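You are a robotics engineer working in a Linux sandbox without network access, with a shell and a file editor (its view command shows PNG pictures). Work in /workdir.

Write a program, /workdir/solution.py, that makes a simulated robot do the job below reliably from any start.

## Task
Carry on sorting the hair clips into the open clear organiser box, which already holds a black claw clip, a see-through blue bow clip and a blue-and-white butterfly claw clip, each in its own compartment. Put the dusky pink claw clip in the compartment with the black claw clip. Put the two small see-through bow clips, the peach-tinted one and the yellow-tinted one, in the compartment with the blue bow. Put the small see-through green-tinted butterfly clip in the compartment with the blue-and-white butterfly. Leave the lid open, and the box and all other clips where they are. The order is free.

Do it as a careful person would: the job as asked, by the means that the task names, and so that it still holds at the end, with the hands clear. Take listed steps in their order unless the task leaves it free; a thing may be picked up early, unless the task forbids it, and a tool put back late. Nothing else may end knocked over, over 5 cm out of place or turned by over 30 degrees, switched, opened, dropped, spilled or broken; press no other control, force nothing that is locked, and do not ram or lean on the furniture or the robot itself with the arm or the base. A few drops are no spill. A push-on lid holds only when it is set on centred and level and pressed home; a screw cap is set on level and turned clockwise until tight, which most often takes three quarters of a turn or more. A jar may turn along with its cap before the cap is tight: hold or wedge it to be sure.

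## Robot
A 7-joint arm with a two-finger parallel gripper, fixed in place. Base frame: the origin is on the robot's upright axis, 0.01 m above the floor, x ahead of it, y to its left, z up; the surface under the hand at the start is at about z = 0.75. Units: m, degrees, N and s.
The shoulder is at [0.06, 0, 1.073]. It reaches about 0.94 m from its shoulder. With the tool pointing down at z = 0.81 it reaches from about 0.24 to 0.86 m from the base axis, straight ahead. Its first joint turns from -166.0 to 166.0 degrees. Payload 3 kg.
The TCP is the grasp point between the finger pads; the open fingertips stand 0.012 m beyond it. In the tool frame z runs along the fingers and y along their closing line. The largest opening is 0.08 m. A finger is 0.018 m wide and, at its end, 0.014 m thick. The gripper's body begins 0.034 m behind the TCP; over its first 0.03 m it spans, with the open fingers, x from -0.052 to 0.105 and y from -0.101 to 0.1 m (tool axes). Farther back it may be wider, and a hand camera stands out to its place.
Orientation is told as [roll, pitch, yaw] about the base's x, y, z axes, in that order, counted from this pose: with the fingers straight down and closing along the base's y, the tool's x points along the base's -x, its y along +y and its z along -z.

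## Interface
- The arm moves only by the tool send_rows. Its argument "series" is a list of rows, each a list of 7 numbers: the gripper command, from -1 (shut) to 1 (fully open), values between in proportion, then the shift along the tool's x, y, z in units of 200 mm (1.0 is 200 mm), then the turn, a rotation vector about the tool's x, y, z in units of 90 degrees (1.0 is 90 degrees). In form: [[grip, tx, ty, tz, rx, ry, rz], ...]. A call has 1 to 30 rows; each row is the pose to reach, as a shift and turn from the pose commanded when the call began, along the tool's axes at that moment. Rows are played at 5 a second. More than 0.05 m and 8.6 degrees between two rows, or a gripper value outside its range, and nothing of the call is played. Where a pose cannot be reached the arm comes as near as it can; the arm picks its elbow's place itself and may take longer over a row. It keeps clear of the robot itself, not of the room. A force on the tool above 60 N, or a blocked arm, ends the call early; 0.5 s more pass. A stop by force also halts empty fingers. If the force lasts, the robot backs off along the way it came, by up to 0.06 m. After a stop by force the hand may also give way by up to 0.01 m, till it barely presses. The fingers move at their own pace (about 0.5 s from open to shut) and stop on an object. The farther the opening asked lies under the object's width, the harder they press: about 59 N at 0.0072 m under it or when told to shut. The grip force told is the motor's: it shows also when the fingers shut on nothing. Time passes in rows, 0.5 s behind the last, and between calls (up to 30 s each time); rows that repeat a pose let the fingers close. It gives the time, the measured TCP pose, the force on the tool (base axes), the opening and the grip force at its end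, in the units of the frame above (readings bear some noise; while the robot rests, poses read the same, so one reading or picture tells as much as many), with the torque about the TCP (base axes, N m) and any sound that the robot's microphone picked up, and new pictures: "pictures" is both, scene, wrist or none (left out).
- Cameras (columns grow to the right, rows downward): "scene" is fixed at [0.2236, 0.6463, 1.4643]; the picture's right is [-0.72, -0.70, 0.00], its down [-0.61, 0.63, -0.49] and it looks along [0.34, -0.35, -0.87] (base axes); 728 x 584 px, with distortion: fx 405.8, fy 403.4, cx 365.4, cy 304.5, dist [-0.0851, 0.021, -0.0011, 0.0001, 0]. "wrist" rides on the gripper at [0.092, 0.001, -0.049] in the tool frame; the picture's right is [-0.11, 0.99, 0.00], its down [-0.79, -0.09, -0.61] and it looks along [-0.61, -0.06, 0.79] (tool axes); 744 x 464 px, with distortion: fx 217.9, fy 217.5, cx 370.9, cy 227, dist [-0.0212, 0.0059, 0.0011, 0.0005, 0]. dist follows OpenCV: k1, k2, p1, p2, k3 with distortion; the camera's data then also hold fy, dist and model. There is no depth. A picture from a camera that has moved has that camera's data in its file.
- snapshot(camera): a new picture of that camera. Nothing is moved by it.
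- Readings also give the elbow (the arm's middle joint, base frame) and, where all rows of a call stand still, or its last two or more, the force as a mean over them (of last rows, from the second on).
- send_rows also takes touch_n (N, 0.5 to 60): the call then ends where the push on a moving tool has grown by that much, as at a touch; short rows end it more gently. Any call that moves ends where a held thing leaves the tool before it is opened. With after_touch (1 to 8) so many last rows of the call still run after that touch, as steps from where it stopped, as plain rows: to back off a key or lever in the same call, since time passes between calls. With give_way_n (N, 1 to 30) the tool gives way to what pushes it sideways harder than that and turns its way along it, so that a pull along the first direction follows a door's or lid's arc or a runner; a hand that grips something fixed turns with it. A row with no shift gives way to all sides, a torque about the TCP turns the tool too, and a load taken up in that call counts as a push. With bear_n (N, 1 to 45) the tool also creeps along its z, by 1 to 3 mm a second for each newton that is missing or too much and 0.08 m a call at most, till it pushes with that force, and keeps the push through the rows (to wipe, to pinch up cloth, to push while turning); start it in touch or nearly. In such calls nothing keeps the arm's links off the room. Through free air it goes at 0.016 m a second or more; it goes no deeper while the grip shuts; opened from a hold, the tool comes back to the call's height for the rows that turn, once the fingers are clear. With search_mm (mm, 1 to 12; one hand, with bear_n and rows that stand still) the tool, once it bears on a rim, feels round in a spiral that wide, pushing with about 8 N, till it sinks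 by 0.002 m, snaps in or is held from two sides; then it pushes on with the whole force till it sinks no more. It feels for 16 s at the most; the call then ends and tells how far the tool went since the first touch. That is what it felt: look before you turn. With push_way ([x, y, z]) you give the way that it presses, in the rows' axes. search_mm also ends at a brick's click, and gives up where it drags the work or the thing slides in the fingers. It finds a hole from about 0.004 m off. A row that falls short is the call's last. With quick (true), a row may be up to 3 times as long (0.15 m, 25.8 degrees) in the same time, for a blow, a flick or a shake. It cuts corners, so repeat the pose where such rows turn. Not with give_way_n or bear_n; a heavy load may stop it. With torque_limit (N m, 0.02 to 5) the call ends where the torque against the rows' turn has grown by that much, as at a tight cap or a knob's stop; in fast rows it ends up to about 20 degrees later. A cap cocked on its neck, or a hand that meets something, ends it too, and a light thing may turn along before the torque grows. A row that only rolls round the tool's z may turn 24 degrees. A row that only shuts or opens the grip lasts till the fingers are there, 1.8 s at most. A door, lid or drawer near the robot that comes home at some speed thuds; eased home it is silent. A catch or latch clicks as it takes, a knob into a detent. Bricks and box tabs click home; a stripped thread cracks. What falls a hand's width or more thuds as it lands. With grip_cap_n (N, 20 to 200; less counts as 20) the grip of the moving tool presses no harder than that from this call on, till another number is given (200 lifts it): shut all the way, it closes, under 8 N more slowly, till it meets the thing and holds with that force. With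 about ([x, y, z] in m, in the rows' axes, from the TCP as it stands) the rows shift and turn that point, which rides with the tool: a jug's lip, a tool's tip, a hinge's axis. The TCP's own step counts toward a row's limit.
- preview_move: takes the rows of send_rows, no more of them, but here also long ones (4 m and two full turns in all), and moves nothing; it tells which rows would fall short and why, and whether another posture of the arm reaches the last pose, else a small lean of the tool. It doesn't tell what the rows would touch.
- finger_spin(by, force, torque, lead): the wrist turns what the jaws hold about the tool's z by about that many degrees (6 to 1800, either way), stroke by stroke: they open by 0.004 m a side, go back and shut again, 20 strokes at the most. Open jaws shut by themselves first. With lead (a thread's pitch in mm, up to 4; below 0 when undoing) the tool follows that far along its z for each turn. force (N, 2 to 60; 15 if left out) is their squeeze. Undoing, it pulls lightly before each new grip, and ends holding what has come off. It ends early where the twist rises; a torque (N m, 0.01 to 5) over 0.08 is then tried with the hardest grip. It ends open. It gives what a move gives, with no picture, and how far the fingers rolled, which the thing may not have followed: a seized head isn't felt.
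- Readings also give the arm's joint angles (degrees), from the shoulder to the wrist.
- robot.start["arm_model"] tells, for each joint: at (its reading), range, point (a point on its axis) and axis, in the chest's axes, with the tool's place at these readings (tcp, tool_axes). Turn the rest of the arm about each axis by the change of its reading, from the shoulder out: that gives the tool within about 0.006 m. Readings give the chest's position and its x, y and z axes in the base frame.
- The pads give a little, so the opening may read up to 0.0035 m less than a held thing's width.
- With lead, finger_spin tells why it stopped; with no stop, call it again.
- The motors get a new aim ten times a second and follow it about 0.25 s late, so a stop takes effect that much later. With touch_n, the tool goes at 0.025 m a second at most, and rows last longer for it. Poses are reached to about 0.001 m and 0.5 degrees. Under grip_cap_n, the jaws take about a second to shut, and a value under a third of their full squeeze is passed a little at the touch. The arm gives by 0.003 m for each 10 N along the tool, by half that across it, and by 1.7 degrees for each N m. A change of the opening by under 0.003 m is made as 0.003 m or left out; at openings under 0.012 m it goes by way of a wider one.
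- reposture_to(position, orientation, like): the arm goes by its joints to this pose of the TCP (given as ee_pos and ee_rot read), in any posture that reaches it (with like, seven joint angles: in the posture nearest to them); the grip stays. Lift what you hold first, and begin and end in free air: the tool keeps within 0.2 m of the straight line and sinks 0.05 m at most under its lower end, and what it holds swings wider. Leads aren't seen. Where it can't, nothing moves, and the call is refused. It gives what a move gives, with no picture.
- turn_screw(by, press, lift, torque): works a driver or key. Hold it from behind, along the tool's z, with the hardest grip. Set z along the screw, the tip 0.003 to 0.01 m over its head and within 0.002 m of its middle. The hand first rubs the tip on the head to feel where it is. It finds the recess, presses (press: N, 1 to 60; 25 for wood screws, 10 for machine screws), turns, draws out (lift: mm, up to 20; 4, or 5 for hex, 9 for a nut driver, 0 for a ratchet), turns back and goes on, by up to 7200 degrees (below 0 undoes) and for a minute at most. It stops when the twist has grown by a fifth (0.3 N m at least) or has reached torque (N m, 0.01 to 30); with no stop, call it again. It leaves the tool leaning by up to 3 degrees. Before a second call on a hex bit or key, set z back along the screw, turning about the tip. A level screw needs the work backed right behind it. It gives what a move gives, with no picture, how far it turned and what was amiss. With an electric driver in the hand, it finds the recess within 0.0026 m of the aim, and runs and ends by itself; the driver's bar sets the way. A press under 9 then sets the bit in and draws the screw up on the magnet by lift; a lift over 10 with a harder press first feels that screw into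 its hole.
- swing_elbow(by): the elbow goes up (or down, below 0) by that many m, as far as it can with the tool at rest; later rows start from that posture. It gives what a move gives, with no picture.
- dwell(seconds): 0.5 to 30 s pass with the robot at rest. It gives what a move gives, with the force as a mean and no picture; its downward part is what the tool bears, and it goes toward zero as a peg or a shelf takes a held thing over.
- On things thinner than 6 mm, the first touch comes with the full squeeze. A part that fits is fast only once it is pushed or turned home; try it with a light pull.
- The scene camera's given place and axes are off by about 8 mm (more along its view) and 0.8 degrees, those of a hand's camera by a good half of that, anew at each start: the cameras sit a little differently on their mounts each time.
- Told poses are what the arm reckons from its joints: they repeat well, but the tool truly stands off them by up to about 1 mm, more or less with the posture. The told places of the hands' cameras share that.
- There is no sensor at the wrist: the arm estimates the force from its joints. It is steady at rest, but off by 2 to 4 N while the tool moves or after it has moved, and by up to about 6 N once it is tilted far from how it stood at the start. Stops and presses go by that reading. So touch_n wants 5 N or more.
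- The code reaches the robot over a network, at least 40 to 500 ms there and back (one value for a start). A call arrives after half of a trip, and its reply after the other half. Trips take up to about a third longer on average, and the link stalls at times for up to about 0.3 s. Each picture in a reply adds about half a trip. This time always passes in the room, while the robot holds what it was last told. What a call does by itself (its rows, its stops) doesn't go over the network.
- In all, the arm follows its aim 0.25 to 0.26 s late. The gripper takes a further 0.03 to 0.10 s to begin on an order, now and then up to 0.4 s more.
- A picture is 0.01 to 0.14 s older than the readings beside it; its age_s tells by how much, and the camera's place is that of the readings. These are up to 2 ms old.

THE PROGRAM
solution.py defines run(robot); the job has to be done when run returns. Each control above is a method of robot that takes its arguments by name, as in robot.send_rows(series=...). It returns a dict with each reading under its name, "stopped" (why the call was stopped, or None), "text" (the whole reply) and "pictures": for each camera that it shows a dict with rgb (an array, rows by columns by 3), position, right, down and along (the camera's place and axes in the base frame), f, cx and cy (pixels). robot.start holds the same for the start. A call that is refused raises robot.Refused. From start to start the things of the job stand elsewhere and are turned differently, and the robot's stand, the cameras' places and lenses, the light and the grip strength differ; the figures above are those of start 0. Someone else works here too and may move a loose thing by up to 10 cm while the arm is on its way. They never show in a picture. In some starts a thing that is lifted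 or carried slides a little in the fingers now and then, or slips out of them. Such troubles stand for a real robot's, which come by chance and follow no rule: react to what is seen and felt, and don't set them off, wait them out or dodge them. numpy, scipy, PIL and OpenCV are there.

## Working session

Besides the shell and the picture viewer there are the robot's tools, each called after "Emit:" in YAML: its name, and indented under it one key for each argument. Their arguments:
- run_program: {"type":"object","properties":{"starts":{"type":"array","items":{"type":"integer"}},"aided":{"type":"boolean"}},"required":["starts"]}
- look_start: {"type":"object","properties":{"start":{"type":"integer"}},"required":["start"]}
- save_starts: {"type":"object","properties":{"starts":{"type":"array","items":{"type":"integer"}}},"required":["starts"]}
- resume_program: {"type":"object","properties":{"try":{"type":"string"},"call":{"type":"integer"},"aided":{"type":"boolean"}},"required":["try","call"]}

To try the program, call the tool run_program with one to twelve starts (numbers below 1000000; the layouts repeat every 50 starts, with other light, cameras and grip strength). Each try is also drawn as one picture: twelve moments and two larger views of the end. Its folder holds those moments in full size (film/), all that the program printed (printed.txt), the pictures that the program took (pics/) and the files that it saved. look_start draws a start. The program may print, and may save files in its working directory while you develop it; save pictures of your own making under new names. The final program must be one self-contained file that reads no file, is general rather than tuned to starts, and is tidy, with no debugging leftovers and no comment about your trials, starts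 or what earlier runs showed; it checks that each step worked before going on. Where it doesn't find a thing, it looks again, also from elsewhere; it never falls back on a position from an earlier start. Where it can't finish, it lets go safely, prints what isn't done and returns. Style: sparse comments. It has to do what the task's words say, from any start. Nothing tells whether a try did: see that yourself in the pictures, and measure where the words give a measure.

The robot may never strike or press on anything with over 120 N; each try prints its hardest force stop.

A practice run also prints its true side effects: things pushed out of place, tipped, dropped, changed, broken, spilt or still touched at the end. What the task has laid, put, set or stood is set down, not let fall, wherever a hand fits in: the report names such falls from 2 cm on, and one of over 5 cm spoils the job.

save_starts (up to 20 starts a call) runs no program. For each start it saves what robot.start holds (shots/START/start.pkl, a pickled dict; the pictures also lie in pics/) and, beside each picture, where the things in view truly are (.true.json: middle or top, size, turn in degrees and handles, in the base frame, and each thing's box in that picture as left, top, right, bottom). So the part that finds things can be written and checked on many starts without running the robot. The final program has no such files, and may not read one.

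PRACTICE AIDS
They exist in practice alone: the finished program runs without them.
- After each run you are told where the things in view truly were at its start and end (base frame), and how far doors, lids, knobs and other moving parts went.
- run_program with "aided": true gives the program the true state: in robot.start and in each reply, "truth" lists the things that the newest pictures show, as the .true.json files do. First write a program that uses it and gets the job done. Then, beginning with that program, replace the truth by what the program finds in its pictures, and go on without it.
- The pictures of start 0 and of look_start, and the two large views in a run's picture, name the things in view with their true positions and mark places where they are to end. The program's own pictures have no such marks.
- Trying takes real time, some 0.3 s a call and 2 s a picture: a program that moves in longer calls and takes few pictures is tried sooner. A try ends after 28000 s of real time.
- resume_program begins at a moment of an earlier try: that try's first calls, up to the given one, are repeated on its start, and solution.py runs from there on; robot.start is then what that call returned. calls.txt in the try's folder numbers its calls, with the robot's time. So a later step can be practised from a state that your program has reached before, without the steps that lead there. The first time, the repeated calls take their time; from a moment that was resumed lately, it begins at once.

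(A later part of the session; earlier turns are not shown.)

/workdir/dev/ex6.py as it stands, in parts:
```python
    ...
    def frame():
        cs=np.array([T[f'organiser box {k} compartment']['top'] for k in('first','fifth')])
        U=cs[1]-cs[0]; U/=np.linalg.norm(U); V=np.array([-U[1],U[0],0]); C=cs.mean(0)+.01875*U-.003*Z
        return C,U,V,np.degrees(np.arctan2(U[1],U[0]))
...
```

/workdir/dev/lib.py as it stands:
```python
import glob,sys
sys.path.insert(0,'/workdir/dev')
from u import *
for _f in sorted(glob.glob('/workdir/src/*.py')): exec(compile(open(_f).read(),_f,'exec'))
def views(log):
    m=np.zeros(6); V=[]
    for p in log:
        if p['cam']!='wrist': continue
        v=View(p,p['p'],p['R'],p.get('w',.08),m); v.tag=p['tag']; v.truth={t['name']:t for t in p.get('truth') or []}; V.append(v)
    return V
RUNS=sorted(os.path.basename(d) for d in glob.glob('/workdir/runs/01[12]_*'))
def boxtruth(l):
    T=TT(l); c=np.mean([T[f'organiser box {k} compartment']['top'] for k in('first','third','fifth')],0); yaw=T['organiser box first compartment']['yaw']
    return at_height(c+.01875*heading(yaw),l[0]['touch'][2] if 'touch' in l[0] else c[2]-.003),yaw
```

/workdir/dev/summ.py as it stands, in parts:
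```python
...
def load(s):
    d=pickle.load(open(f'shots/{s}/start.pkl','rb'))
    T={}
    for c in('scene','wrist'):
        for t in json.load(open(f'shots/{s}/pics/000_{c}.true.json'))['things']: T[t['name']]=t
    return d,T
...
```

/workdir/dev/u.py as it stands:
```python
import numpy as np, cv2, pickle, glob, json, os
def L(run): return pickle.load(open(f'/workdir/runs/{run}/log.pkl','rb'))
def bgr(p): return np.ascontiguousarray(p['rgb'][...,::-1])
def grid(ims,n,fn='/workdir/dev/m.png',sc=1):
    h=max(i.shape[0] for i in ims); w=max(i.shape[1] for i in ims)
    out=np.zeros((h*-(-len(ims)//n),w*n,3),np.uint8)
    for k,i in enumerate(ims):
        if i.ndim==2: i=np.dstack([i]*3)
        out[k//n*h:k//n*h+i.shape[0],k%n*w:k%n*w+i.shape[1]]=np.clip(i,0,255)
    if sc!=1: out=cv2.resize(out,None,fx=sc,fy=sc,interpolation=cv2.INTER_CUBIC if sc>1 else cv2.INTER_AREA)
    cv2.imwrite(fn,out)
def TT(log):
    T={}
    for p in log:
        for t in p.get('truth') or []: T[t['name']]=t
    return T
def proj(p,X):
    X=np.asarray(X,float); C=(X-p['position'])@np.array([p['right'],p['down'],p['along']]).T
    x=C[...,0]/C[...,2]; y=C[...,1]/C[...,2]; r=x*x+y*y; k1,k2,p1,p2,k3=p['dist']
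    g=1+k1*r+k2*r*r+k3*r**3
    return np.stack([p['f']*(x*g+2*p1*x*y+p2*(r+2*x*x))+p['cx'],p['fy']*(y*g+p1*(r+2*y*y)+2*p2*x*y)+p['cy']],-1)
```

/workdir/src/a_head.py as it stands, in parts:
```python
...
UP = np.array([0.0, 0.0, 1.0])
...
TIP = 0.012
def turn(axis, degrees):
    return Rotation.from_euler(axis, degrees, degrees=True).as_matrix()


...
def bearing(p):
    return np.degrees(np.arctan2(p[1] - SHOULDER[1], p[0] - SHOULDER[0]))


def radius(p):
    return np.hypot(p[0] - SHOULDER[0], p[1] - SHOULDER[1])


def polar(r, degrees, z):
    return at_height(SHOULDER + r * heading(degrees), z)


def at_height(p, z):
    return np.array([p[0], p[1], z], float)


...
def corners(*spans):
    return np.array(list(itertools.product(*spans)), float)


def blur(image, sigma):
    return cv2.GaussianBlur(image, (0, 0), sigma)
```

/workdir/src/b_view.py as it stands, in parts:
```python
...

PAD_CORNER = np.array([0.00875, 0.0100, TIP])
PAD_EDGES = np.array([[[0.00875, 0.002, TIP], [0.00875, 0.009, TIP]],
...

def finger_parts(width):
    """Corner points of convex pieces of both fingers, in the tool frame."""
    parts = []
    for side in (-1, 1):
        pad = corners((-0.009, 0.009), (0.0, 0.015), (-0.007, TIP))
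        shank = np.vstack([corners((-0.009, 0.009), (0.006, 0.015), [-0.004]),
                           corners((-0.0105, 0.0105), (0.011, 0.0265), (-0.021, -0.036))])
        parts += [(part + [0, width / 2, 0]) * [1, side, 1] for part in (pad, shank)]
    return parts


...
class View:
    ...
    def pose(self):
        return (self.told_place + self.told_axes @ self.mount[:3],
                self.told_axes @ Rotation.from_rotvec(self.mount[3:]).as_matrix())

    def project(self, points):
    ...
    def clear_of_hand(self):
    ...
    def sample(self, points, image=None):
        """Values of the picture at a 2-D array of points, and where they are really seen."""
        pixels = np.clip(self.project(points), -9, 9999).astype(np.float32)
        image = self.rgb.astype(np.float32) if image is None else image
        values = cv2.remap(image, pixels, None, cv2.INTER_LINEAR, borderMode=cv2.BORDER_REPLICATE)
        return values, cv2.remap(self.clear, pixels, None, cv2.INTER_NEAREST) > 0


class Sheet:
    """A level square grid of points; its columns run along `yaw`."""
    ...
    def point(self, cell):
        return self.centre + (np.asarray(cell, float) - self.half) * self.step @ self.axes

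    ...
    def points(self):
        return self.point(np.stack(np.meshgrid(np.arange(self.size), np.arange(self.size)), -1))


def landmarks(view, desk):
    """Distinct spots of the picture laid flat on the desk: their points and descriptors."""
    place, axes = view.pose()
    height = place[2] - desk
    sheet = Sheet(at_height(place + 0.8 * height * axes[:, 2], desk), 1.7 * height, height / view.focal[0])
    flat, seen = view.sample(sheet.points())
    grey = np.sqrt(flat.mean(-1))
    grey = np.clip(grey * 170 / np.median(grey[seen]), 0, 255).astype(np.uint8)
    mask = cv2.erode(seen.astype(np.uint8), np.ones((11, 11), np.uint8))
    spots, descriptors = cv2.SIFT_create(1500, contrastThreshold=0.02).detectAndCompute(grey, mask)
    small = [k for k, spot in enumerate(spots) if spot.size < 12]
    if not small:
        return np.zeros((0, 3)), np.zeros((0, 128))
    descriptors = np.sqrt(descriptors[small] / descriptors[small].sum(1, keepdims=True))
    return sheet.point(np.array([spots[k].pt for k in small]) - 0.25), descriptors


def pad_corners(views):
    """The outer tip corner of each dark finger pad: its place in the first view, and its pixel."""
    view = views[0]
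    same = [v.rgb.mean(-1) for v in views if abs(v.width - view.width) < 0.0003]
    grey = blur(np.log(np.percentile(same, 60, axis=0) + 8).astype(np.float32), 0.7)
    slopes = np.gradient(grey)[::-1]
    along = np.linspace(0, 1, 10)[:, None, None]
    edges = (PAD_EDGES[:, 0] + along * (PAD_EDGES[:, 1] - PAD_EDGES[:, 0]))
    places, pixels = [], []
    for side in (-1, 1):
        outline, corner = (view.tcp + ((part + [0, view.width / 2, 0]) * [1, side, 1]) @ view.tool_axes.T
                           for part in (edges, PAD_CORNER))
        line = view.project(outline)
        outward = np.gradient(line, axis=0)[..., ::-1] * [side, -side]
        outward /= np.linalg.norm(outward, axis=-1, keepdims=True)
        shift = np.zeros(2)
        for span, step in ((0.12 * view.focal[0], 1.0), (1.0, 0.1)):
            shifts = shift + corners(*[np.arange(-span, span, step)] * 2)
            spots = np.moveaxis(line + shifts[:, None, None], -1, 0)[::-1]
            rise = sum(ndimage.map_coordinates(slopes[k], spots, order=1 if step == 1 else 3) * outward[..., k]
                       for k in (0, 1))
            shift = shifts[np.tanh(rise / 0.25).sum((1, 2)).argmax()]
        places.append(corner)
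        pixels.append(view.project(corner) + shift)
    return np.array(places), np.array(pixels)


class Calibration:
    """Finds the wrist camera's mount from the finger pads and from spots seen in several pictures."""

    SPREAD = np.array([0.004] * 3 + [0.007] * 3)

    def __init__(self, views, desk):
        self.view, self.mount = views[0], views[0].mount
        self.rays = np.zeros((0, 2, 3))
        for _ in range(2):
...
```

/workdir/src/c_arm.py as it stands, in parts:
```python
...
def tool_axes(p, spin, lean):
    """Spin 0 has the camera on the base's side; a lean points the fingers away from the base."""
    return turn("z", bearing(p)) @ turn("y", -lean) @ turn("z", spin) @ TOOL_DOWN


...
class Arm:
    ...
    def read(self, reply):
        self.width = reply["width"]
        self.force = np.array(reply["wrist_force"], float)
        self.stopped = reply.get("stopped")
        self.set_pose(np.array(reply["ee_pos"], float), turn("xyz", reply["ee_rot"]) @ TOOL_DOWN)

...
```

View /workdir/dev/m.png

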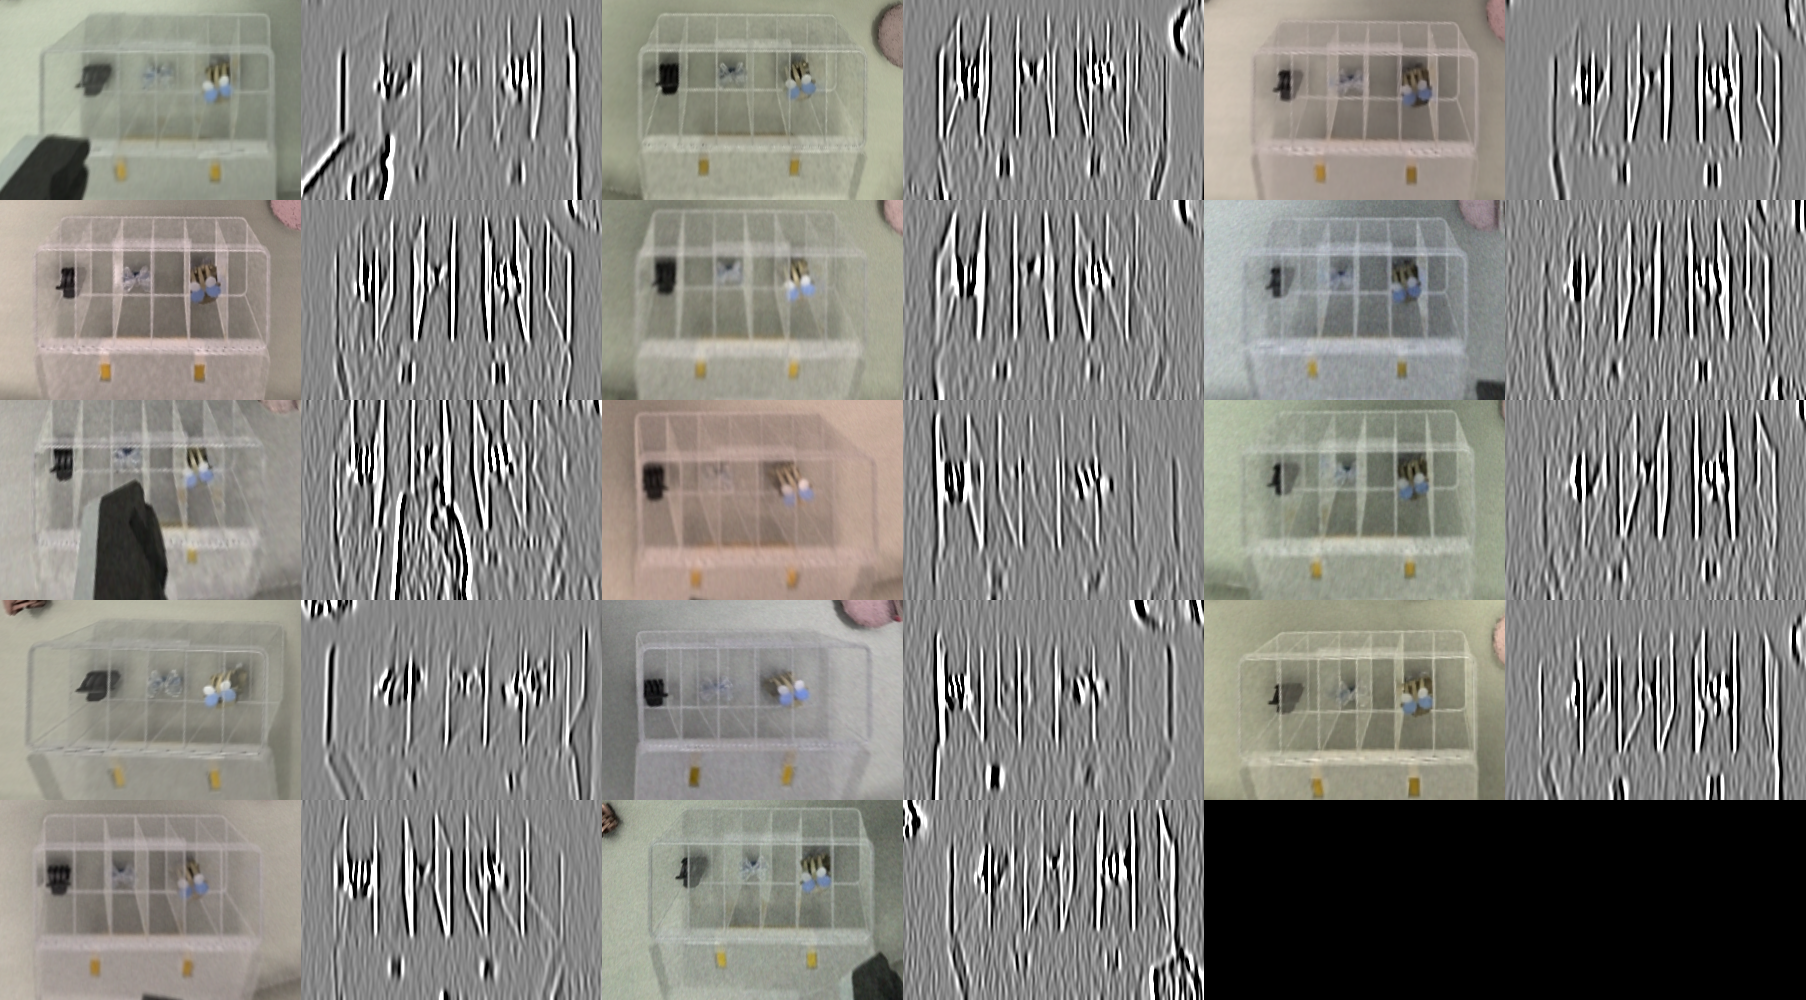

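```bash
cd /workdir/dev && cat > t9.py <<'EOF'
from lib import *
np.set_printoptions(precision=2,suppress=True,linewidth=170)
for run in RUNS[2:9]:
    l=L(run); E=[];E0=[];A=[]
    for a,b in zip(l[13:],l[14:]):
        if a['tag']==b['tag']: E.append(b['p']-a['p']); E0.append(b['p0']-a['p0'])
    for p in l[:4]: A.append([ (radius(p['p'])-.58)*1e3,(p['p'][2]-1)*1e3,(radius(p['p0'])-.58)*1e3,(p['p0'][2]-1)*1e3,*Rotation.from_matrix(tool_axes(p['p'],0,0).T@p['R']).as_rotvec(degrees=True)])
    d=np.array([(p['p']-p['p0'])@p['R'] for p in l])*1e3
    print(run,'cam',np.std(E,0)*1e3,'read',np.std(E0,0)*1e3,'sweep',np.std(A,0),'cam-read',d.mean(0),d.std(0))
EOF
python3 t9.py
```

```text
012_start0 cam [0.76 1.13 0.57] read [0.88 0.89 0.37] sweep [0.43 1.01 0.52 1.02 0.24 0.15 0.05] cam-read [-0.03 -0.06 -0.1 ] [0.38 0.26 0.35]
012_start12 cam [0.93 1.12 0.92] read [0.97 0.66 0.69] sweep [0.56 0.72 0.63 0.76 0.17 0.17 0.25] cam-read [-0.35 -0.15 -0.03] [0.24 0.24 0.24]
012_start14 cam [0.56 0.65 0.61] read [0.64 0.67 0.78] sweep [0.97 0.68 0.82 0.41 0.04 0.08 0.17] cam-read [ 0.04 -0.11  0.28] [0.28 0.34 0.39]
012_start15 cam [1.01 0.88 0.92] read [0.87 0.55 0.95] sweep [0.41 0.7  0.41 0.64 0.18 0.2  0.11] cam-read [-0.44  0.27 -0.35] [0.25 0.26 0.24]
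012_start18 cam [0.67 0.46 0.7 ] read [0.82 0.62 0.6 ] sweep [0.93 0.68 0.98 0.59 0.25 0.07 0.21] cam-read [0.03 0.04 0.13] [0.39 0.18 0.33]
012_start21 cam [0.59 1.01 0.92] read [0.76 0.88 0.87] sweep [0.67 0.59 0.6  0.62 0.15 0.15 0.13] cam-read [-0.12  0.07  0.14] [0.32 0.24 0.33]
012_start22 cam [0.61 0.83 0.48] read [0.39 0.86 0.43] sweep [0.79 1.22 0.81 0.91 0.28 0.14 0.16] cam-read [-0.11 -0.08  0.48] [0.29 0.2  0.34]
```

```bash
cd /workdir && python3 - <<'EOF'
s=open('src/b_view.py').read()
i=s.index('def landmarks'); j=s.index('def pad_corners'); s=s[:i]+s[j:]
i=s.index('class Calibration'); s=s[:i].rstrip()+'\n\n'
open('src/b_view.py','w').write(s)
EOF
cat > src/d_box.py <<'EOF'

# ---------------------------------------------------------------- the box

PITCH = 0.0375
DIVIDER_TOP = 0.0528
FLOOR = 0.0018
RIM = 0.055
HALF_LENGTH, HALF_WIDTH = 0.112, 0.0472
DIVIDERS = PITCH * np.arange(-2, 3)


def log_grey(view):
    return np.log(view.rgb.mean(-1).astype(np.float32) + 8)


def line_votes(flat, seen, step, offsets, length):
    """How well faint bright lines run down the picture at these offsets from each cell."""
    smooth = cv2.GaussianBlur(flat, (0, 0), sigmaX=0.0013 / step, sigmaY=0.004 / step)
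    ridge = -cv2.Sobel(smooth, -1, 2, 0, ksize=1) * (0.001 / step) ** 2
    votes = seen * np.tanh(ridge / 0.003) / (1 + cv2.blur(ridge ** 2, (7, 7)) / 0.02 ** 2)
    votes = cv2.blur(votes, (1, int(length / step) | 1), borderType=cv2.BORDER_CONSTANT)
    return sum(cv2.warpAffine(votes, np.float32([[1, 0, -offset / step], [0, 1, 0]]), votes.shape[::-1])
               for offset in offsets) * length


def search_box(views, centre, half, heights, yaws, step=0.0015):
    """The place, yaw and desk height at which the box's bright edges fit the pictures best."""
    best = (-1.0, None, None)
    for desk in heights:
        layers = [[view.sample(Sheet(at_height(centre, desk + level), half, step).points(), log_grey(view))
                   for view in views] for level in (DIVIDER_TOP, FLOOR)]
        for yaw in yaws:
            sheet = Sheet(at_height(centre, desk), half, step, yaw)
            rotation = cv2.getRotationMatrix2D((sheet.half, sheet.half), yaw, 1.0)
            score = 0.0
            for layer, sides in zip(layers, ([-0.052], [-HALF_WIDTH, HALF_WIDTH])):
                for maps in layer:
                    flat, seen = (cv2.warpAffine(np.float32(m), rotation, m.shape) for m in maps)
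                    score += line_votes(flat, seen, step, DIVIDERS, 0.09)
                    score += 0.6 * line_votes(flat.T, seen.T, step, sides, 0.215).T
            _, top, _, cell = cv2.minMaxLoc(score / len(views))
            if top > best[0]:
                best = (top, sheet.point(cell), yaw)
    return best
EOF
cd dev && cat > t10.py <<'EOF'
from lib import *
import time
cv2.setNumThreads(1)
def job(run):
    l=L(run); C,yaw=boxtruth(l); s=run
    for v in views(l[:4]):
        t=time.time(); b=bearing(v.tcp)
        sc,p,y=search_box([v],polar(.68,b,0),.4,[.752,.76,.768],b-90+np.arange(-54,55,3),step=.002)
        d=(p-C)@turn('z',yaw)*1e3
        s+=' |%4.0f %.2f '%(bearing(C)-b,sc)+('%4.0f %3.0f %3.0f y%2.0f'%(*d,y-yaw) if np.abs(d).max()<60 else '        --      ')
    return s+' %.1fs'%(time.time()-t)
from multiprocessing import Pool
for s in Pool(2).map(job,RUNS): print(s)
EOF
python3 t10.py
```

```text
011_start13 | -63 0.29         --       | -28 0.50  -26   3  -0 y 0 |   7 0.57   43  -0  -0 y 1 |  42 0.31         --       1.5s
011_start19 | -85 0.30         --       | -50 0.26         --       | -15 0.71   39   5  -8 y 1 |  20 0.47    6  -8   0 y-1 1.6s
012_start0 | -74 0.28         --       | -39 0.33  -32  -3  17 y90 |  -4 0.49   11   1   1 y 1 |  31 0.38         --       1.5s
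012_start12 |  65 0.23         --       |  30 0.36    4 -10   9 y-0 |  -5 0.49    1  -3   1 y 2 | -40 0.27         --       1.6s
012_start14 | -87 0.37         --       | -52 0.25         --       | -17 0.78    0   3  -1 y-0 |  18 0.59   39   4  -1 y 1 1.5s
012_start15 | -36 0.33         --       |  -1 0.78   -1   9  -9 y 0 |  34 0.40         --       |  69 0.37         --       1.6s
012_start18 |  44 0.36         --       |   9 0.41         --       | -26 0.58    1  -9  -0 y-1 | -61 0.34         --       1.5s
012_start21 |  53 0.40         --       |  18 0.55   41   1   2 y 1 | -17 0.64    5   3   2 y 0 | -52 0.26         --       1.5s
012_start22 | -40 0.33         --       |  -4 0.62  -36   2  -4 y 1 |  31 0.41         --       |  65 0.39         --       1.4s
012_start25 | -54 0.27         --       | -19 0.58    2   1   7 y 1 |  16 0.56    3  -9   7 y 2 |  51 0.35         --       1.5s
012_start26 | -80 0.30         --       | -45 0.44         --       | -10 0.60  -30  -0  -7 y-2 |  25 0.66    5  -6   1 y-1 1.4s
012_start28 | -62 0.27         --       | -27 0.49         --       |   8 0.67    3   5   2 y-1 |  42 0.31         --       1.5s
012_start4 | -80 0.35         --       | -45 0.27         --       | -10 0.65   -2  -2  -0 y-1 |  25 0.50    4  -7  -0 y 0 1.6s
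012_start7 | -88 0.32         --       | -53 0.35         --       | -18 0.68   42   3  -8 y-1 |  17 0.73   43  -3  -8 y-0 1.5s
```

```bash
cd /workdir && python3 - <<'EOF'
s=open('src/d_box.py').read()
s+='''

def box_edges():
    """Pieces of the box's bright edges, in its own frame."""
    edges = [[(u, v, DIVIDER_TOP), (u, v + 0.026, DIVIDER_TOP)] for u in DIVIDERS for v in (-0.039, -0.013, 0.013)]
    edges += [[(u, -0.036, FLOOR), (u, -0.004, FLOOR)] for u in (-HALF_LENGTH, *DIVIDERS, HALF_LENGTH)]
    edges += [[(u, v, FLOOR), (u + 0.04, v, FLOOR)] for u in np.arange(-0.1, 0.09, 0.04)
              for v in (-HALF_WIDTH, HALF_WIDTH)]
    edges = np.array(edges)
    return edges[:, :1] + np.linspace(0, 1, 25)[:, None] * (edges[:, 1:] - edges[:, :1])


def trace_edges(view, edges, span):
    """Which edges show near their expected place, their middle pixels, and their normals in mm per pixel."""
    pixels = view.project(edges)
    place, axes = view.pose()
    normal = (pixels[:, -1] - pixels[:, 0])[:, ::-1] * [1, -1]
    normal /= np.linalg.norm(normal, axis=1, keepdims=True)
    scale = 0.001 * view.focal[0] / np.maximum((edges[:, 12] - place) @ axes[:, 2:], 0.02)
    offsets = np.arange(-60, 61) * 0.1
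    spots = pixels[:, :, None] + (normal * scale)[:, None, None] * offsets[:, None]
    profiles = ndimage.map_coordinates(log_grey(view), [spots[..., 1], spots[..., 0]], order=1, mode="nearest")
    ridge = np.median(-36 * ndimage.gaussian_filter1d(profiles, 6, axis=2, order=2), axis=1)
    ridge[:, np.abs(offsets) > span] = -1
    found = offsets[ridge.argmax(1)]
    shown = view.sample(edges)[1].all(1) & (ridge.max(1) > 0.01) & (np.abs(found) < span - 0.2)
    return shown, (pixels[:, 12] + normal * scale * found[:, None])[shown], (normal / scale)[shown]


def fit_mount(view, pads, more_errors=lambda rest: [], rest=()):
    """Corrects the camera's mount so that the pads, and whatever else is given, appear where they are."""
    spread = np.array([0.004] * 3 + [0.007] * 3)

    def errors(x):
        view.mount[:] = x[:6]
        return np.r_[0.7 * (view.project(pads[0]) - pads[1]).ravel(), 0.15 * x[:6] / spread, more_errors(x[6:])]

    loss = "cauchy" if len(rest) else "linear"
    x = least_squares(errors, np.r_[view.mount, rest], loss=loss, f_scale=0.4, x_scale="jac").x
    view.mount[:] = x[:6]
    return x[6:]


class Box:
    """The organiser: u runs along its row of compartments, v toward its lid, h up from the desk."""

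    def __init__(self, centre, yaw):
        self.centre, self.yaw = np.array(centre, float), yaw
        self.axes = turn("z", yaw)

    def point(self, local):
        return self.centre + np.asarray(local, float) @ self.axes.T

    def local(self, point):
        return (np.asarray(point) - self.centre) @ self.axes

    def fitted(self, views, pads=None):
        """The box moved onto its edges in the pictures, and the share of edges that agree with it."""
        edges, x = box_edges(), np.r_[self.centre, self.yaw]
        for span in (4.0, 3.0, 2.0, 2.0):
            traces = [trace_edges(view, Box(x[:3], x[3]).point(edges), span) for view in views]

            def errors(x):
                middles = Box(x[:3], x[3]).point(edges[:, 12])
                return np.concatenate([((view.project(middles[shown]) - pixels) * normal).sum(1)
                                       for view, (shown, pixels, normal) in zip(views, traces)])

            if pads:
                x = fit_mount(views[0], pads, errors, x)
            else:
                x = least_squares(lambda x: np.r_[errors(x), (x - np.r_[self.centre, self.yaw]) * [5, 5, 3e4, 0.01]],
                                  x, loss="soft_l1", f_scale=0.2, x_scale="jac").x
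        box = Box(x[:3], x[3])
        in_sight = sum(view.sample(box.point(edges))[1].all(1).sum() for view in views)
        return box, (np.abs(errors(x)) < 0.5).sum() / max(in_sight, 15 * len(views))
'''
open('src/d_box.py','w').write(s)
EOF
cd dev && cat > t11.py <<'EOF'
from lib import *
import time
cv2.setNumThreads(1)
np.set_printoptions(precision=1,suppress=True,linewidth=190)
def job(run):
    l=L(run); C,yaw=boxtruth(l); s=run; V=views(l[:8]); B=V[4:]; t=time.time()
    for _ in range(2):
        pads=pad_corners(B+V[:4]); fit_mount(B[0],pads)
    for v in V: v.clear=v.clear_of_hand()
    m0=B[0].mount.copy()
    sc,p,y=search_box(B,C+[.02,.03,0],.2,np.arange(.746,.776,.004),yaw+.4+np.arange(-3,4,1.5),step=.002)
    s+=' %.2f %s %.1f'%(sc,(p-C)@turn('z',yaw)*1e3,y-yaw)
    b,q=Box(p,y).fitted(B,pads)
    s+=' | q%.2f %s %.1f'%(q,(b.centre-C)@turn('z',yaw)*1e3,b.yaw-yaw); v=B[0]; m=v.mount
    s+=' m %s %s dm %s pads %s'%(v.tool_axes.T@v.told_axes@m[:3]*1e3,np.degrees(m[3:]),v.tool_axes.T@v.told_axes@(m-m0)[:3]*1e3,(v.project(pads[0])-pads[1]).ravel())
    return s+' %.1fs'%(time.time()-t),(run,(m,b.centre,b.yaw))
from multiprocessing import Pool
R=Pool(2).map(job,RUNS)
for s,_ in R: print(s)
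pickle.dump(dict(r for _,r in R),open('cal.pkl','wb'))
EOF
python3 t11.py
```

```text
011_start13 0.51 [37.4  0.7 -2.5] 0.4 | q0.72 [37.5  0.2 -1.8] 0.1 m [-4.2  2.3  1.9] [ 0.3  0.5 -0. ] dm [-1.2 -0.5  0.2] pads [-2.7 -0.3  0.5  0. ] 1.5s
011_start19 0.50 [ 1.1 -1.3 -1.9] 0.4 | q0.85 [ 1.3 -0.1 -1.8] -0.1 m [ 1.8  3.8 -1.8] [-0.3 -0.4  0.2] dm [-0.9  1.4  1.4] pads [-2.4 -0.1  0.6 -0. ] 1.5s
012_start0 0.35 [38.9 -0.5 -4.7] 0.4 | q0.77 [37.6  0.3 -2.3] 0.7 m [ 3.4  6.7 -6.3] [0.3 0.7 0. ] dm [-2.4 -1.1  1.1] pads [-2.9 -0.1  2.  -0. ] 1.5s
012_start12 0.25 [-38.3  -3.9  -5.4] 1.9 | q0.70 [-37.6  -0.4  -1.4] -0.1 m [-0.2  0.   7.1] [-1.2 -0.2  0.2] dm [1.  0.8 1.7] pads [-0.1  0.  -0.  -0.1] 1.5s
012_start14 0.47 [ 0.2 -1.  -3.5] 0.4 | q0.84 [-0.5 -0.3 -2.5] 0.6 m [4.3 2.8 1.9] [-0.2  0.  -0.3] dm [-1.4  0.3  1.6] pads [-3.7 -0.2  1.  -0. ] 1.5s
012_start15 0.48 [ 0.3 -1.2 -3.5] 0.4 | q0.89 [ 0.3 -0.6 -1.3] 0.0 m [ 9.9 -0.8 -6.1] [-0.1  0.3 -0. ] dm [-1.1 -0.6  1.1] pads [-1.9 -0.1  1.7 -0.1] 1.5s
012_start18 0.34 [ 0.6 -0.1 -2.4] -1.1 | q0.92 [ 0.4  0.4 -2. ] -0.2 m [-4.8  1.4  2.5] [-0.5 -0.1 -0.2] dm [-0.8  0.1  1.6] pads [-2.5 -0.2  2.   0. ] 1.5s
012_start21 0.49 [ 0.1 -1.1 -0.4] 0.4 | q0.82 [-0.1 -0.5 -2.3] -0.3 m [0.7 0.9 3.9] [0.4 0.2 0. ] dm [-1.9 -0.6  0.5] pads [-2.6  0.   2.2 -0.2] 1.5s
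012_start22 0.34 [ 1.4 -0.2 -2.3] -1.1 | q0.73 [ 1.1  0.6 -2.9] -0.3 m [-2.  -0.5  3.1] [-0.2  0.3 -0.2] dm [-1.2 -0.6  1.4] pads [-3.6 -0.1  2.4 -0.1] 1.5s
012_start25 0.39 [-0.5 -2.  -3. ] 1.9 | q0.79 [-0.1 -0.6 -1.7] 0.6 m [-5.   3.9  7.9] [ 0.1 -0.3  0.5] dm [-1.3  1.6  0.5] pads [-4.6 -0.3  0.3  0.1] 1.4s
012_start26 0.35 [38.3  0.6 -5.2] -1.1 | q0.74 [37.4  0.4 -2.6] 0.2 m [-1.4  2.8  1.2] [-0.3  0.5 -0.5] dm [-1.4 -0.9  1.5] pads [-3.2 -0.   1.8 -0.1] 1.5s
012_start28 0.39 [-0.2 -0.5 -4.1] -1.1 | q0.83 [ 0.7  0.2 -2.6] -0.4 m [2.4 2.1 6.9] [ 0.   0.3 -0.1] dm [-2.  -0.8  1.4] pads [-3.5 -0.1  3.5 -0. ] 1.4s
012_start4 0.30 [-39.9  -1.2  -6.1] 0.4 | q0.72 [-38.7   0.4  -2. ] 0.3 m [ 2.5 -3.3 -2.3] [-0.6  0.8 -0.1] dm [-1.2 -1.6  2.1] pads [-3.1 -0.   3.  -0.1] 1.4s
012_start7 0.41 [ 0.6 -1.6 -1.6] -1.1 | q0.88 [ 0.3 -0.6 -2.6] 0.1 m [ 2.7  3.5 -6.5] [ 0.2  0.4 -0. ] dm [-2.2 -0.4  1.3] pads [-3.4 -0.   2.9 -0.1] 1.5s
```

```bash
cd /workdir/dev && cat >> lib.py <<'EOF'
def calibrated(run):
    l=L(run); m,c,y=pickle.load(open('/workdir/dev/cal.pkl','rb'))[run]; V=views(l); V[0].mount[:]=m
    for v in V: v.clear=v.clear_of_hand()
    return l,V,Box(c,y)
EOF
cat > t12.py <<'EOF'
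from lib import *
np.set_printoptions(precision=1,suppress=True,linewidth=190)
ims=[];A=[];prof=[]
for run in RUNS:
    l,V,b=calibrated(run); C,yaw=boxtruth(l); v=V[4]
    dz=C[2]-b.centre[2]; v.mount[:3]+=v.told_axes.T@(-dz*v.tool_axes[:,2])
    b=Box(b.point([PITCH*round(b.local(C)[0]/PITCH),0,dz]),b.yaw)
    P,px=pad_corners(V[4:8]+V[:4]); o=[]
    for k in (0,1):
        x=least_squares(lambda x:v.project(v.tcp+v.tool_axes@[x[0],(2*k-1)*(x[1]+v.width/2),TIP])-px[k],[.009,.01]).x; o+=list(x*1e3)
    A.append(o)
    if len(ims)<12:
        im=np.median([bgr(p) for p in l[:12]],0).astype(np.float32)
        for k in (0,1):
            c=v.project(v.tcp+v.tool_axes@[0,(2*k-1)*.047,.002]); h=int(v.focal[0]*.16); c=np.round(c).astype(int)
            s=300/(2*h); cr=cv2.resize(im[c[1]-h:c[1]+h,c[0]-h:c[0]+h],(300,300),interpolation=cv2.INTER_CUBIC); cr=np.sqrt(np.maximum(cr,0))*19
            for q in corners((-.009,.009),(0,.0100),(-.006,TIP)):
                u=(v.project(v.tcp+v.tool_axes@((q+[0,v.width/2,0])*[1,2*k-1,1]))-c+h+.5)*s; cv2.circle(cr,tuple(u.astype(int)),2,(0,0,255),-1)
            ims.append(cr)
    pr=[]
    for h in (DIVIDER_TOP,RIM,FLOOR):
        sh=Sheet(b.centre+h*UP,.17,.0005,b.yaw); S=[w.sample(sh.points(),log_grey(w)) for w in V[4:8]]
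        pr.append(sum((f-blur(f,6))*s for f,s in S)/np.maximum(sum(s*1 for f,s in S),1))
    prof.append(pr)
A=np.array(A); print(A.mean(0),A.std(0)); grid(ims,6)
P=np.mean(prof,0); grid([128+p[190:490]*900 for p in P],2,'m2.png')
for k,p in enumerate(P):
    for nm,q in(('u',p[280:330].mean(0)),('v',p[:,150:530].mean(1))):
        i=np.where((q==ndimage.maximum_filter1d(q,5))&(q>.012))[0]; print(k,nm,[((j-340)/2,round(float(q[j]),2)) for j in i.tolist()])
EOF
python3 t12.py
```

```text
[ 5.5 10.9  5.6 11.1] [0.8 0.5 0.8 0.6]
0 u [(-118.5, 0.02), (-115.0, 0.02), (-111.0, 0.01), (-75.0, 0.09), (-37.5, 0.11), (0.0, 0.13), (11.0, 0.01), (37.5, 0.16), (53.0, 0.01), (75.0, 0.12), (115.0, 0.11), (141.5, 0.01), (145.5, 0.02), (150.0, 0.03), (165.0, 0.01)]
0 v [(-50.0, 0.06), (17.5, 0.01), (49.5, 0.09), (54.5, 0.07), (123.0, 0.03), (130.0, 0.02)]
1 u [(-116.5, 0.02), (-113.5, 0.02), (-108.5, 0.01), (-73.5, 0.07), (-37.0, 0.05), (0.0, 0.06), (37.0, 0.09), (52.5, 0.01), (73.5, 0.09), (113.5, 0.12), (138.5, 0.01), (142.0, 0.02), (147.0, 0.04), (156.5, 0.01), (162.0, 0.01)]
1 v [(-49.0, 0.09), (16.5, 0.01), (49.0, 0.1), (53.5, 0.06), (120.0, 0.03), (127.5, 0.02)]
2 u [(-111.5, 0.04), (-75.0, 0.07), (-37.5, 0.11), (0.0, 0.12), (23.0, 0.02), (37.5, 0.14), (75.0, 0.13), (111.5, 0.1), (152.0, 0.01), (161.5, 0.01)]
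2 v [(-95.0, 0.01), (-47.0, 0.05), (47.0, 0.13), (92.0, 0.01), (98.0, 0.01), (170.0, 0.02)]
```

View /workdir/dev/m.png

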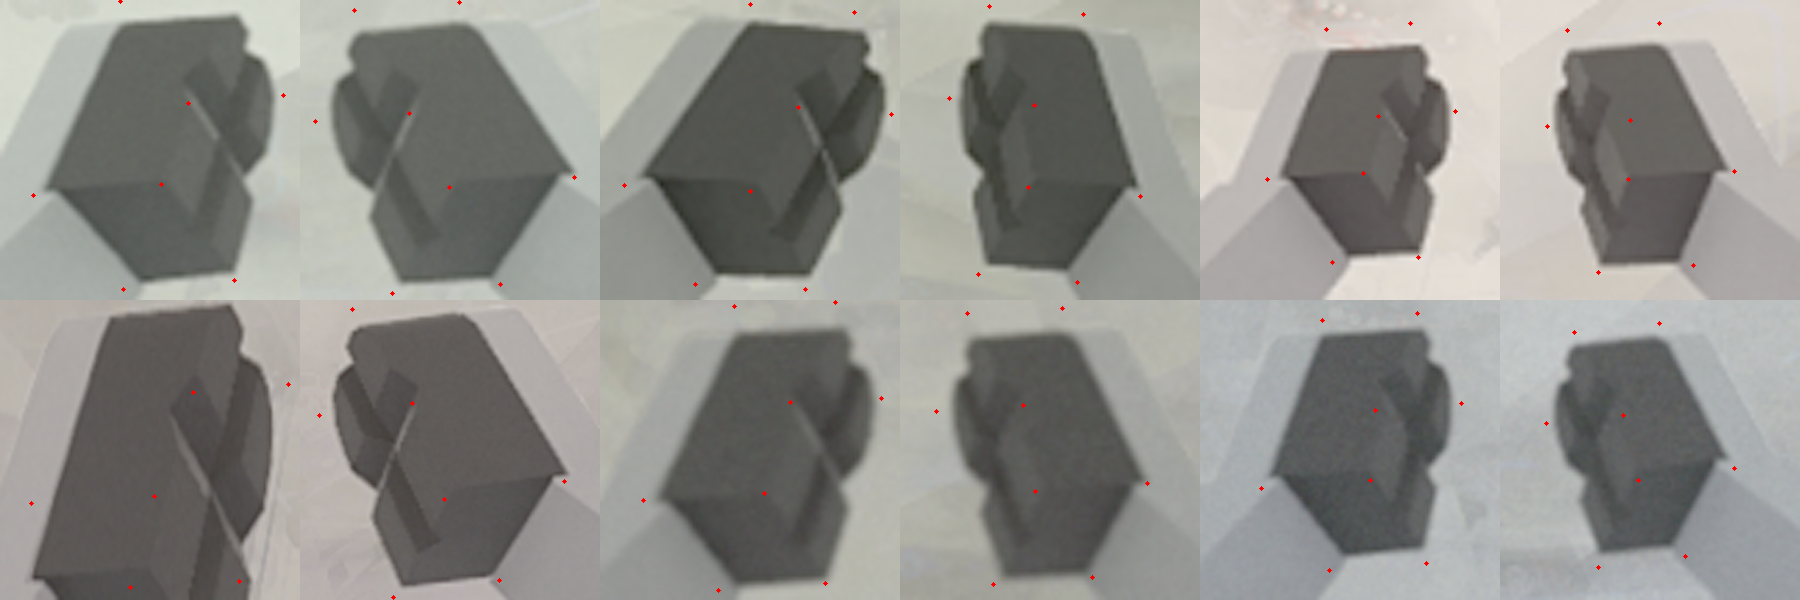

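View /workdir/dev/m2.png

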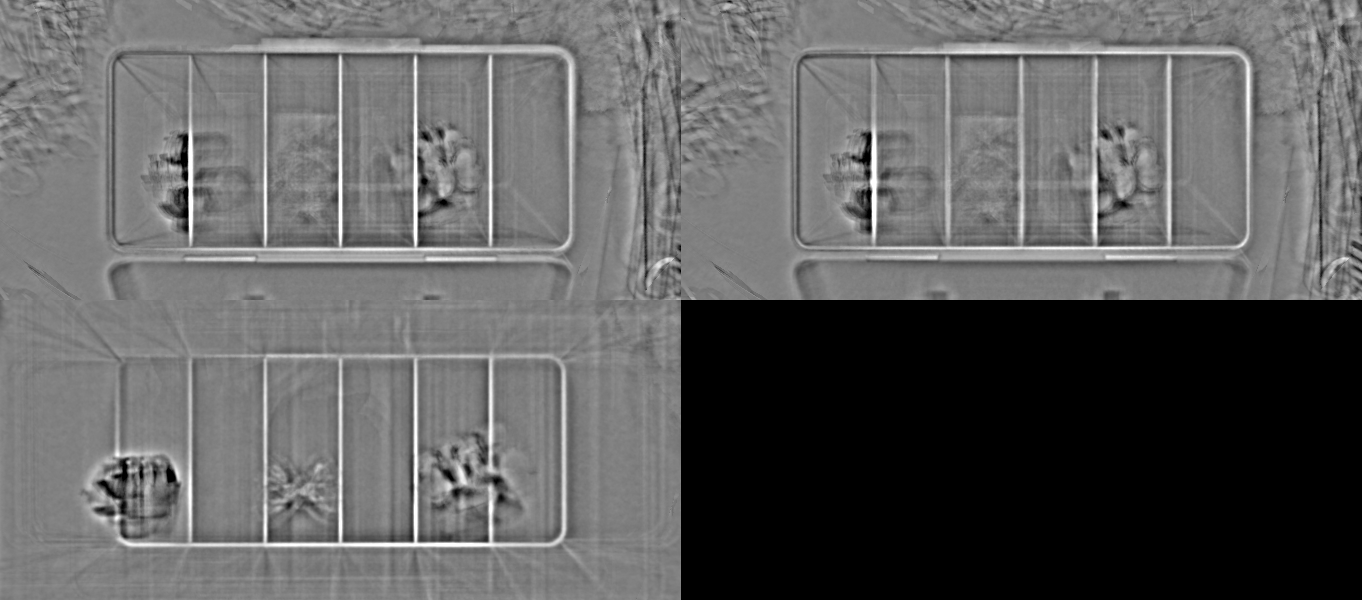

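```bash
cd /workdir && python3 - <<'EOF'
s=open('src/b_view.py').read()
i=s.index('PAD_CORNER ='); j=s.index('def finger_parts')
s=s[:i]+'''PAD_CORNER = np.array([0.0085, 0.0092, 0.0099])
PAD_EDGES = np.array([[[0.0085, 0.0015, 0.0099], [0.0085, 0.0082, 0.0099]],
                      [[0.0085, 0.0092, 0.0089], [0.0088, 0.0094, -0.004]],
                      [[-0.0088, 0.0075, -0.005], [-0.0088, 0.002, -0.005]]])


'''+s[j:]
open('src/b_view.py','w').write(s)
s=open('src/d_box.py').read()
s=s.replace('''            score = 0.0
            for layer, sides in zip(layers, ([-0.052], [-HALF_WIDTH, HALF_WIDTH])):
                for maps in layer:
                    flat, seen = (cv2.warpAffine(np.float32(m), rotation, m.shape) for m in maps)
                    score += line_votes(flat, seen, step, DIVIDERS, 0.09)
                    score += 0.6 * line_votes(flat.T, seen.T, step, sides, 0.215).T
            _, top, _, cell = cv2.minMaxLoc(score / len(views))
''','''            across = along = 0.0
            for layer, flare in zip(layers, (0.0027, 0.0)):
                ends, sides = np.outer([HALF_LENGTH + flare, HALF_WIDTH + flare], [-1, 1])
                for maps in layer:
                    flat, seen = (cv2.warpAffine(np.float32(m), rotation, m.shape) for m in maps)
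                    across += line_votes(flat, seen, step, [*DIVIDERS, *ends], 0.09)
                    along += line_votes(flat.T, seen.T, step, sides, 0.215).T
            _, top, _, cell = cv2.minMaxLoc(np.minimum(across + along, 3 * across) / (4 * len(views)))
''')
s=s.replace("for offset in offsets) * length","for offset in offsets) / len(offsets)")
open('src/d_box.py','w').write(s)
s=open('dev/t11.py').read()
s=s.replace("b,q=Box(p,y).fitted(B,pads)","""b,q=Box(p,y).fitted(B,pads)
    F=[Box(b.point([k*PITCH,0,0]),b.yaw).fitted(B) for k in (-1,0,1)]; s+=' %s'%(np.array([f[1] for f in F])*100).astype(int)
    b,q=max(F,key=lambda f:f[1])[0].fitted(B,pads)
    s+=' single %s'%np.array([np.abs(b.local(Box(b.centre+[.002,-.001,0],b.yaw).fitted([v])[0].centre)).max()*1e3 for v in B])""").replace("s+=' m %s %s dm %s pads %s'%(v.tool_axes.T@v.told_axes@m[:3]*1e3,np.degrees(m[3:]),","s+=' dm %s pads %s'%(")
open('dev/t11.py','w').write(s)
EOF
cd dev; python3 t10.py; python3 t11.py
```

```text
011_start13 | -63 0.19         --       | -28 0.28   10 -15  -0 y 0 |   7 0.35   43  -2  -0 y 1 |  42 0.20         --       1.9s
011_start19 | -85 0.20         --       | -50 0.17         --       | -15 0.38    1  -2   0 y 1 |  20 0.31         --       2.1s
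012_start0 | -74 0.19         --       | -39 0.28    0   3   1 y-0 |  -4 0.34    9   1   1 y 1 |  31 0.23         --       1.9s
012_start12 |  65 0.17         --       |  30 0.25    4 -10   9 y-0 |  -5 0.35    1  -3   1 y 2 | -40 0.19         --       2.1s
012_start14 | -87 0.23         --       | -52 0.19         --       | -17 0.51    0   3  -1 y-0 |  18 0.44    1   3  -1 y 1 2.0s
012_start15 | -36 0.25         --       |  -1 0.46   -1   9  -9 y 0 |  34 0.24         --       |  69 0.22         --       2.1s
012_start18 |  44 0.25         --       |   9 0.22   42   9 -16 y 0 | -26 0.31  -27  -1  -8 y-1 | -61 0.25         --       2.0s
012_start21 |  53 0.21         --       |  18 0.37    7  -6  10 y 1 | -17 0.43  -37  -3  10 y 0 | -52 0.19         --       2.1s
012_start22 | -40 0.20         --       |  -4 0.43    4  -6   4 y 1 |  31 0.27   34  -2  -4 y-1 |  65 0.24         --       1.9s
012_start25 | -54 0.19         --       | -19 0.29    2  -9   7 y 1 |  16 0.37   41 -10   7 y 2 |  51 0.20         --       2.2s
012_start26 | -80 0.21         --       | -45 0.25         --       | -10 0.42  -30  -0  -7 y-2 |  25 0.36    1  -0  -7 y-1 1.9s
012_start28 | -62 0.19         --       | -27 0.29    5  -1   2 y 1 |   8 0.44    7  -1  10 y-1 |  42 0.20         --       2.2s
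012_start4 | -80 0.23         --       | -45 0.19         --       | -10 0.52   -2  -2  -0 y-1 |  25 0.34   42  -7  -0 y 0 2.1s
012_start7 | -88 0.28         --       | -53 0.21         --       | -18 0.47    4   3  -8 y-1 |  17 0.44   43  -1  -8 y-0 2.0s
011_start13 0.35 [-0.6  0.4  1.5] 0.4 [69 82 73] single [0.1 0.6 0.2 0.1] | q0.82 [-0.   0.2 -0.1] -0.0 dm [ 0.  -0.5 -0.9] pads [ 0.3  0.1 -1.4  0.2] 2.7s
011_start19 0.33 [ 1.1 -1.3  2.1] 0.4 [72 86 73] single [0.1 2.4 0.1 2.5] | q0.86 [ 1.3 -0.1  0.1] -0.1 dm [ 0.9  1.4 -0.1] pads [ 0.1  0.2 -1.5 -0.1] 2.7s
012_start0 0.28 [ 0.9 -0.8 -0.7] 0.4 [72 86 75] single [0.1 5.1 0.1 0.3] | q0.86 [ 0.2 -0.2 -0.6] 0.4 dm [-0.1 -0.7 -0.6] pads [-0.   0.2 -0.4 -0.1] 2.6s
012_start12 0.22 [37.1 -1.1 -1.4] 0.4 [75 65 63] single [0.6 0.3 0.1 0.3] | q0.75 [-0.3 -0.6  0.3] 0.2 dm [1.7 0.6 0.4] pads [ 0.3 -0.1 -4.9  0.3] 2.8s
012_start14 0.38 [36.2 -0.8  0.5] 0.4 [84 66 58] single [0.1 2.8 0.1 0.2] | q0.83 [-0.5 -0.3 -0.6] 0.4 dm [0.6 0.4 0.1] pads [-0.   0.2 -1.1 -0.1] 2.8s
012_start15 0.41 [ 0.3 -1.2  0.5] 0.4 [73 88 76] single [0.1 4.2 0.1 0.4] | q0.88 [ 0.3 -0.6  0.3] -0.1 dm [ 0.7 -0.5 -0.5] pads [ 1.3  0.1 -0.7  0.2] 2.7s
012_start18 0.27 [ 0.6 -0.1  1.6] -1.1 [80 90 75] single [0.1 0.4 0.3 0.2] | q0.90 [ 0.4  0.2 -0.2] -0.2 dm [0.6 0.1 0.3] pads [ 0.4  0.1 -0.4  0.3] 2.8s
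012_start21 0.33 [ 0.1 -1.1 -0.4] 0.4 [69 79 71] single [0.2 3.1 0.1 0.2] | q0.81 [-0.1 -0.4 -0.6] -0.2 dm [-0.3 -0.6 -0.9] pads [ 0.2  0.2 -0.2 -0. ] 2.7s
012_start22 0.29 [ 1.4 -0.2 -2.3] -1.1 [64 72 66] single [0.2 1.3 0.5 0.6] | q0.71 [ 1.1  0.5 -1.1] -0.6 dm [ 0.3 -0.2  0.2] pads [ 0.3  0.1 -0.2  0.2] 2.8s
012_start25 0.31 [36.9 -0.5  1. ] 0.4 [79 71 63] single [0.  0.5 0.2 0.2] | q0.79 [-0.2 -0.6 -0.4] 0.2 dm [ 0.3  1.9 -0.6] pads [ 0.1  0.  -1.8  0.1] 2.7s
012_start26 0.37 [ 0.3 -0.7 -1.2] -1.1 [66 77 72] single [0.1 1.3 0.2 1.2] | q0.75 [-0.1  0.3 -0.7] -0.2 dm [ 0.4 -0.7  0.2] pads [ 0.   0.4 -0.3 -0.1] 2.7s
012_start28 0.36 [-0.2 -0.5 -0.1] -1.1 [71 80 69] single [0.3 1.6 0.2 0.2] | q0.83 [ 0.7  0.2 -0.6] -0.3 dm [ 0.1 -0.7  0. ] pads [-0.1 -0.   0.  -0.1] 2.7s
012_start4 0.32 [-1.9 -0.9  1.9] 0.4 [69 82 74] single [0.1 3.1 0.2 1. ] | q0.83 [-1.3  0.6 -0.4] -0.0 dm [ 0.4 -0.9  0.5] pads [ 0.   0.2 -0.2 -0. ] 2.6s
012_start7 0.33 [37.5 -0.8 -1.6] 0.4 [88 76 63] single [0.1 2.  0.  0.4] | q0.86 [ 0.3 -0.6 -1. ] -0.1 dm [-0.3 -0.2 -0.5] pads [ 0.2 -0.1  0.1  0.1] 2.7s
```

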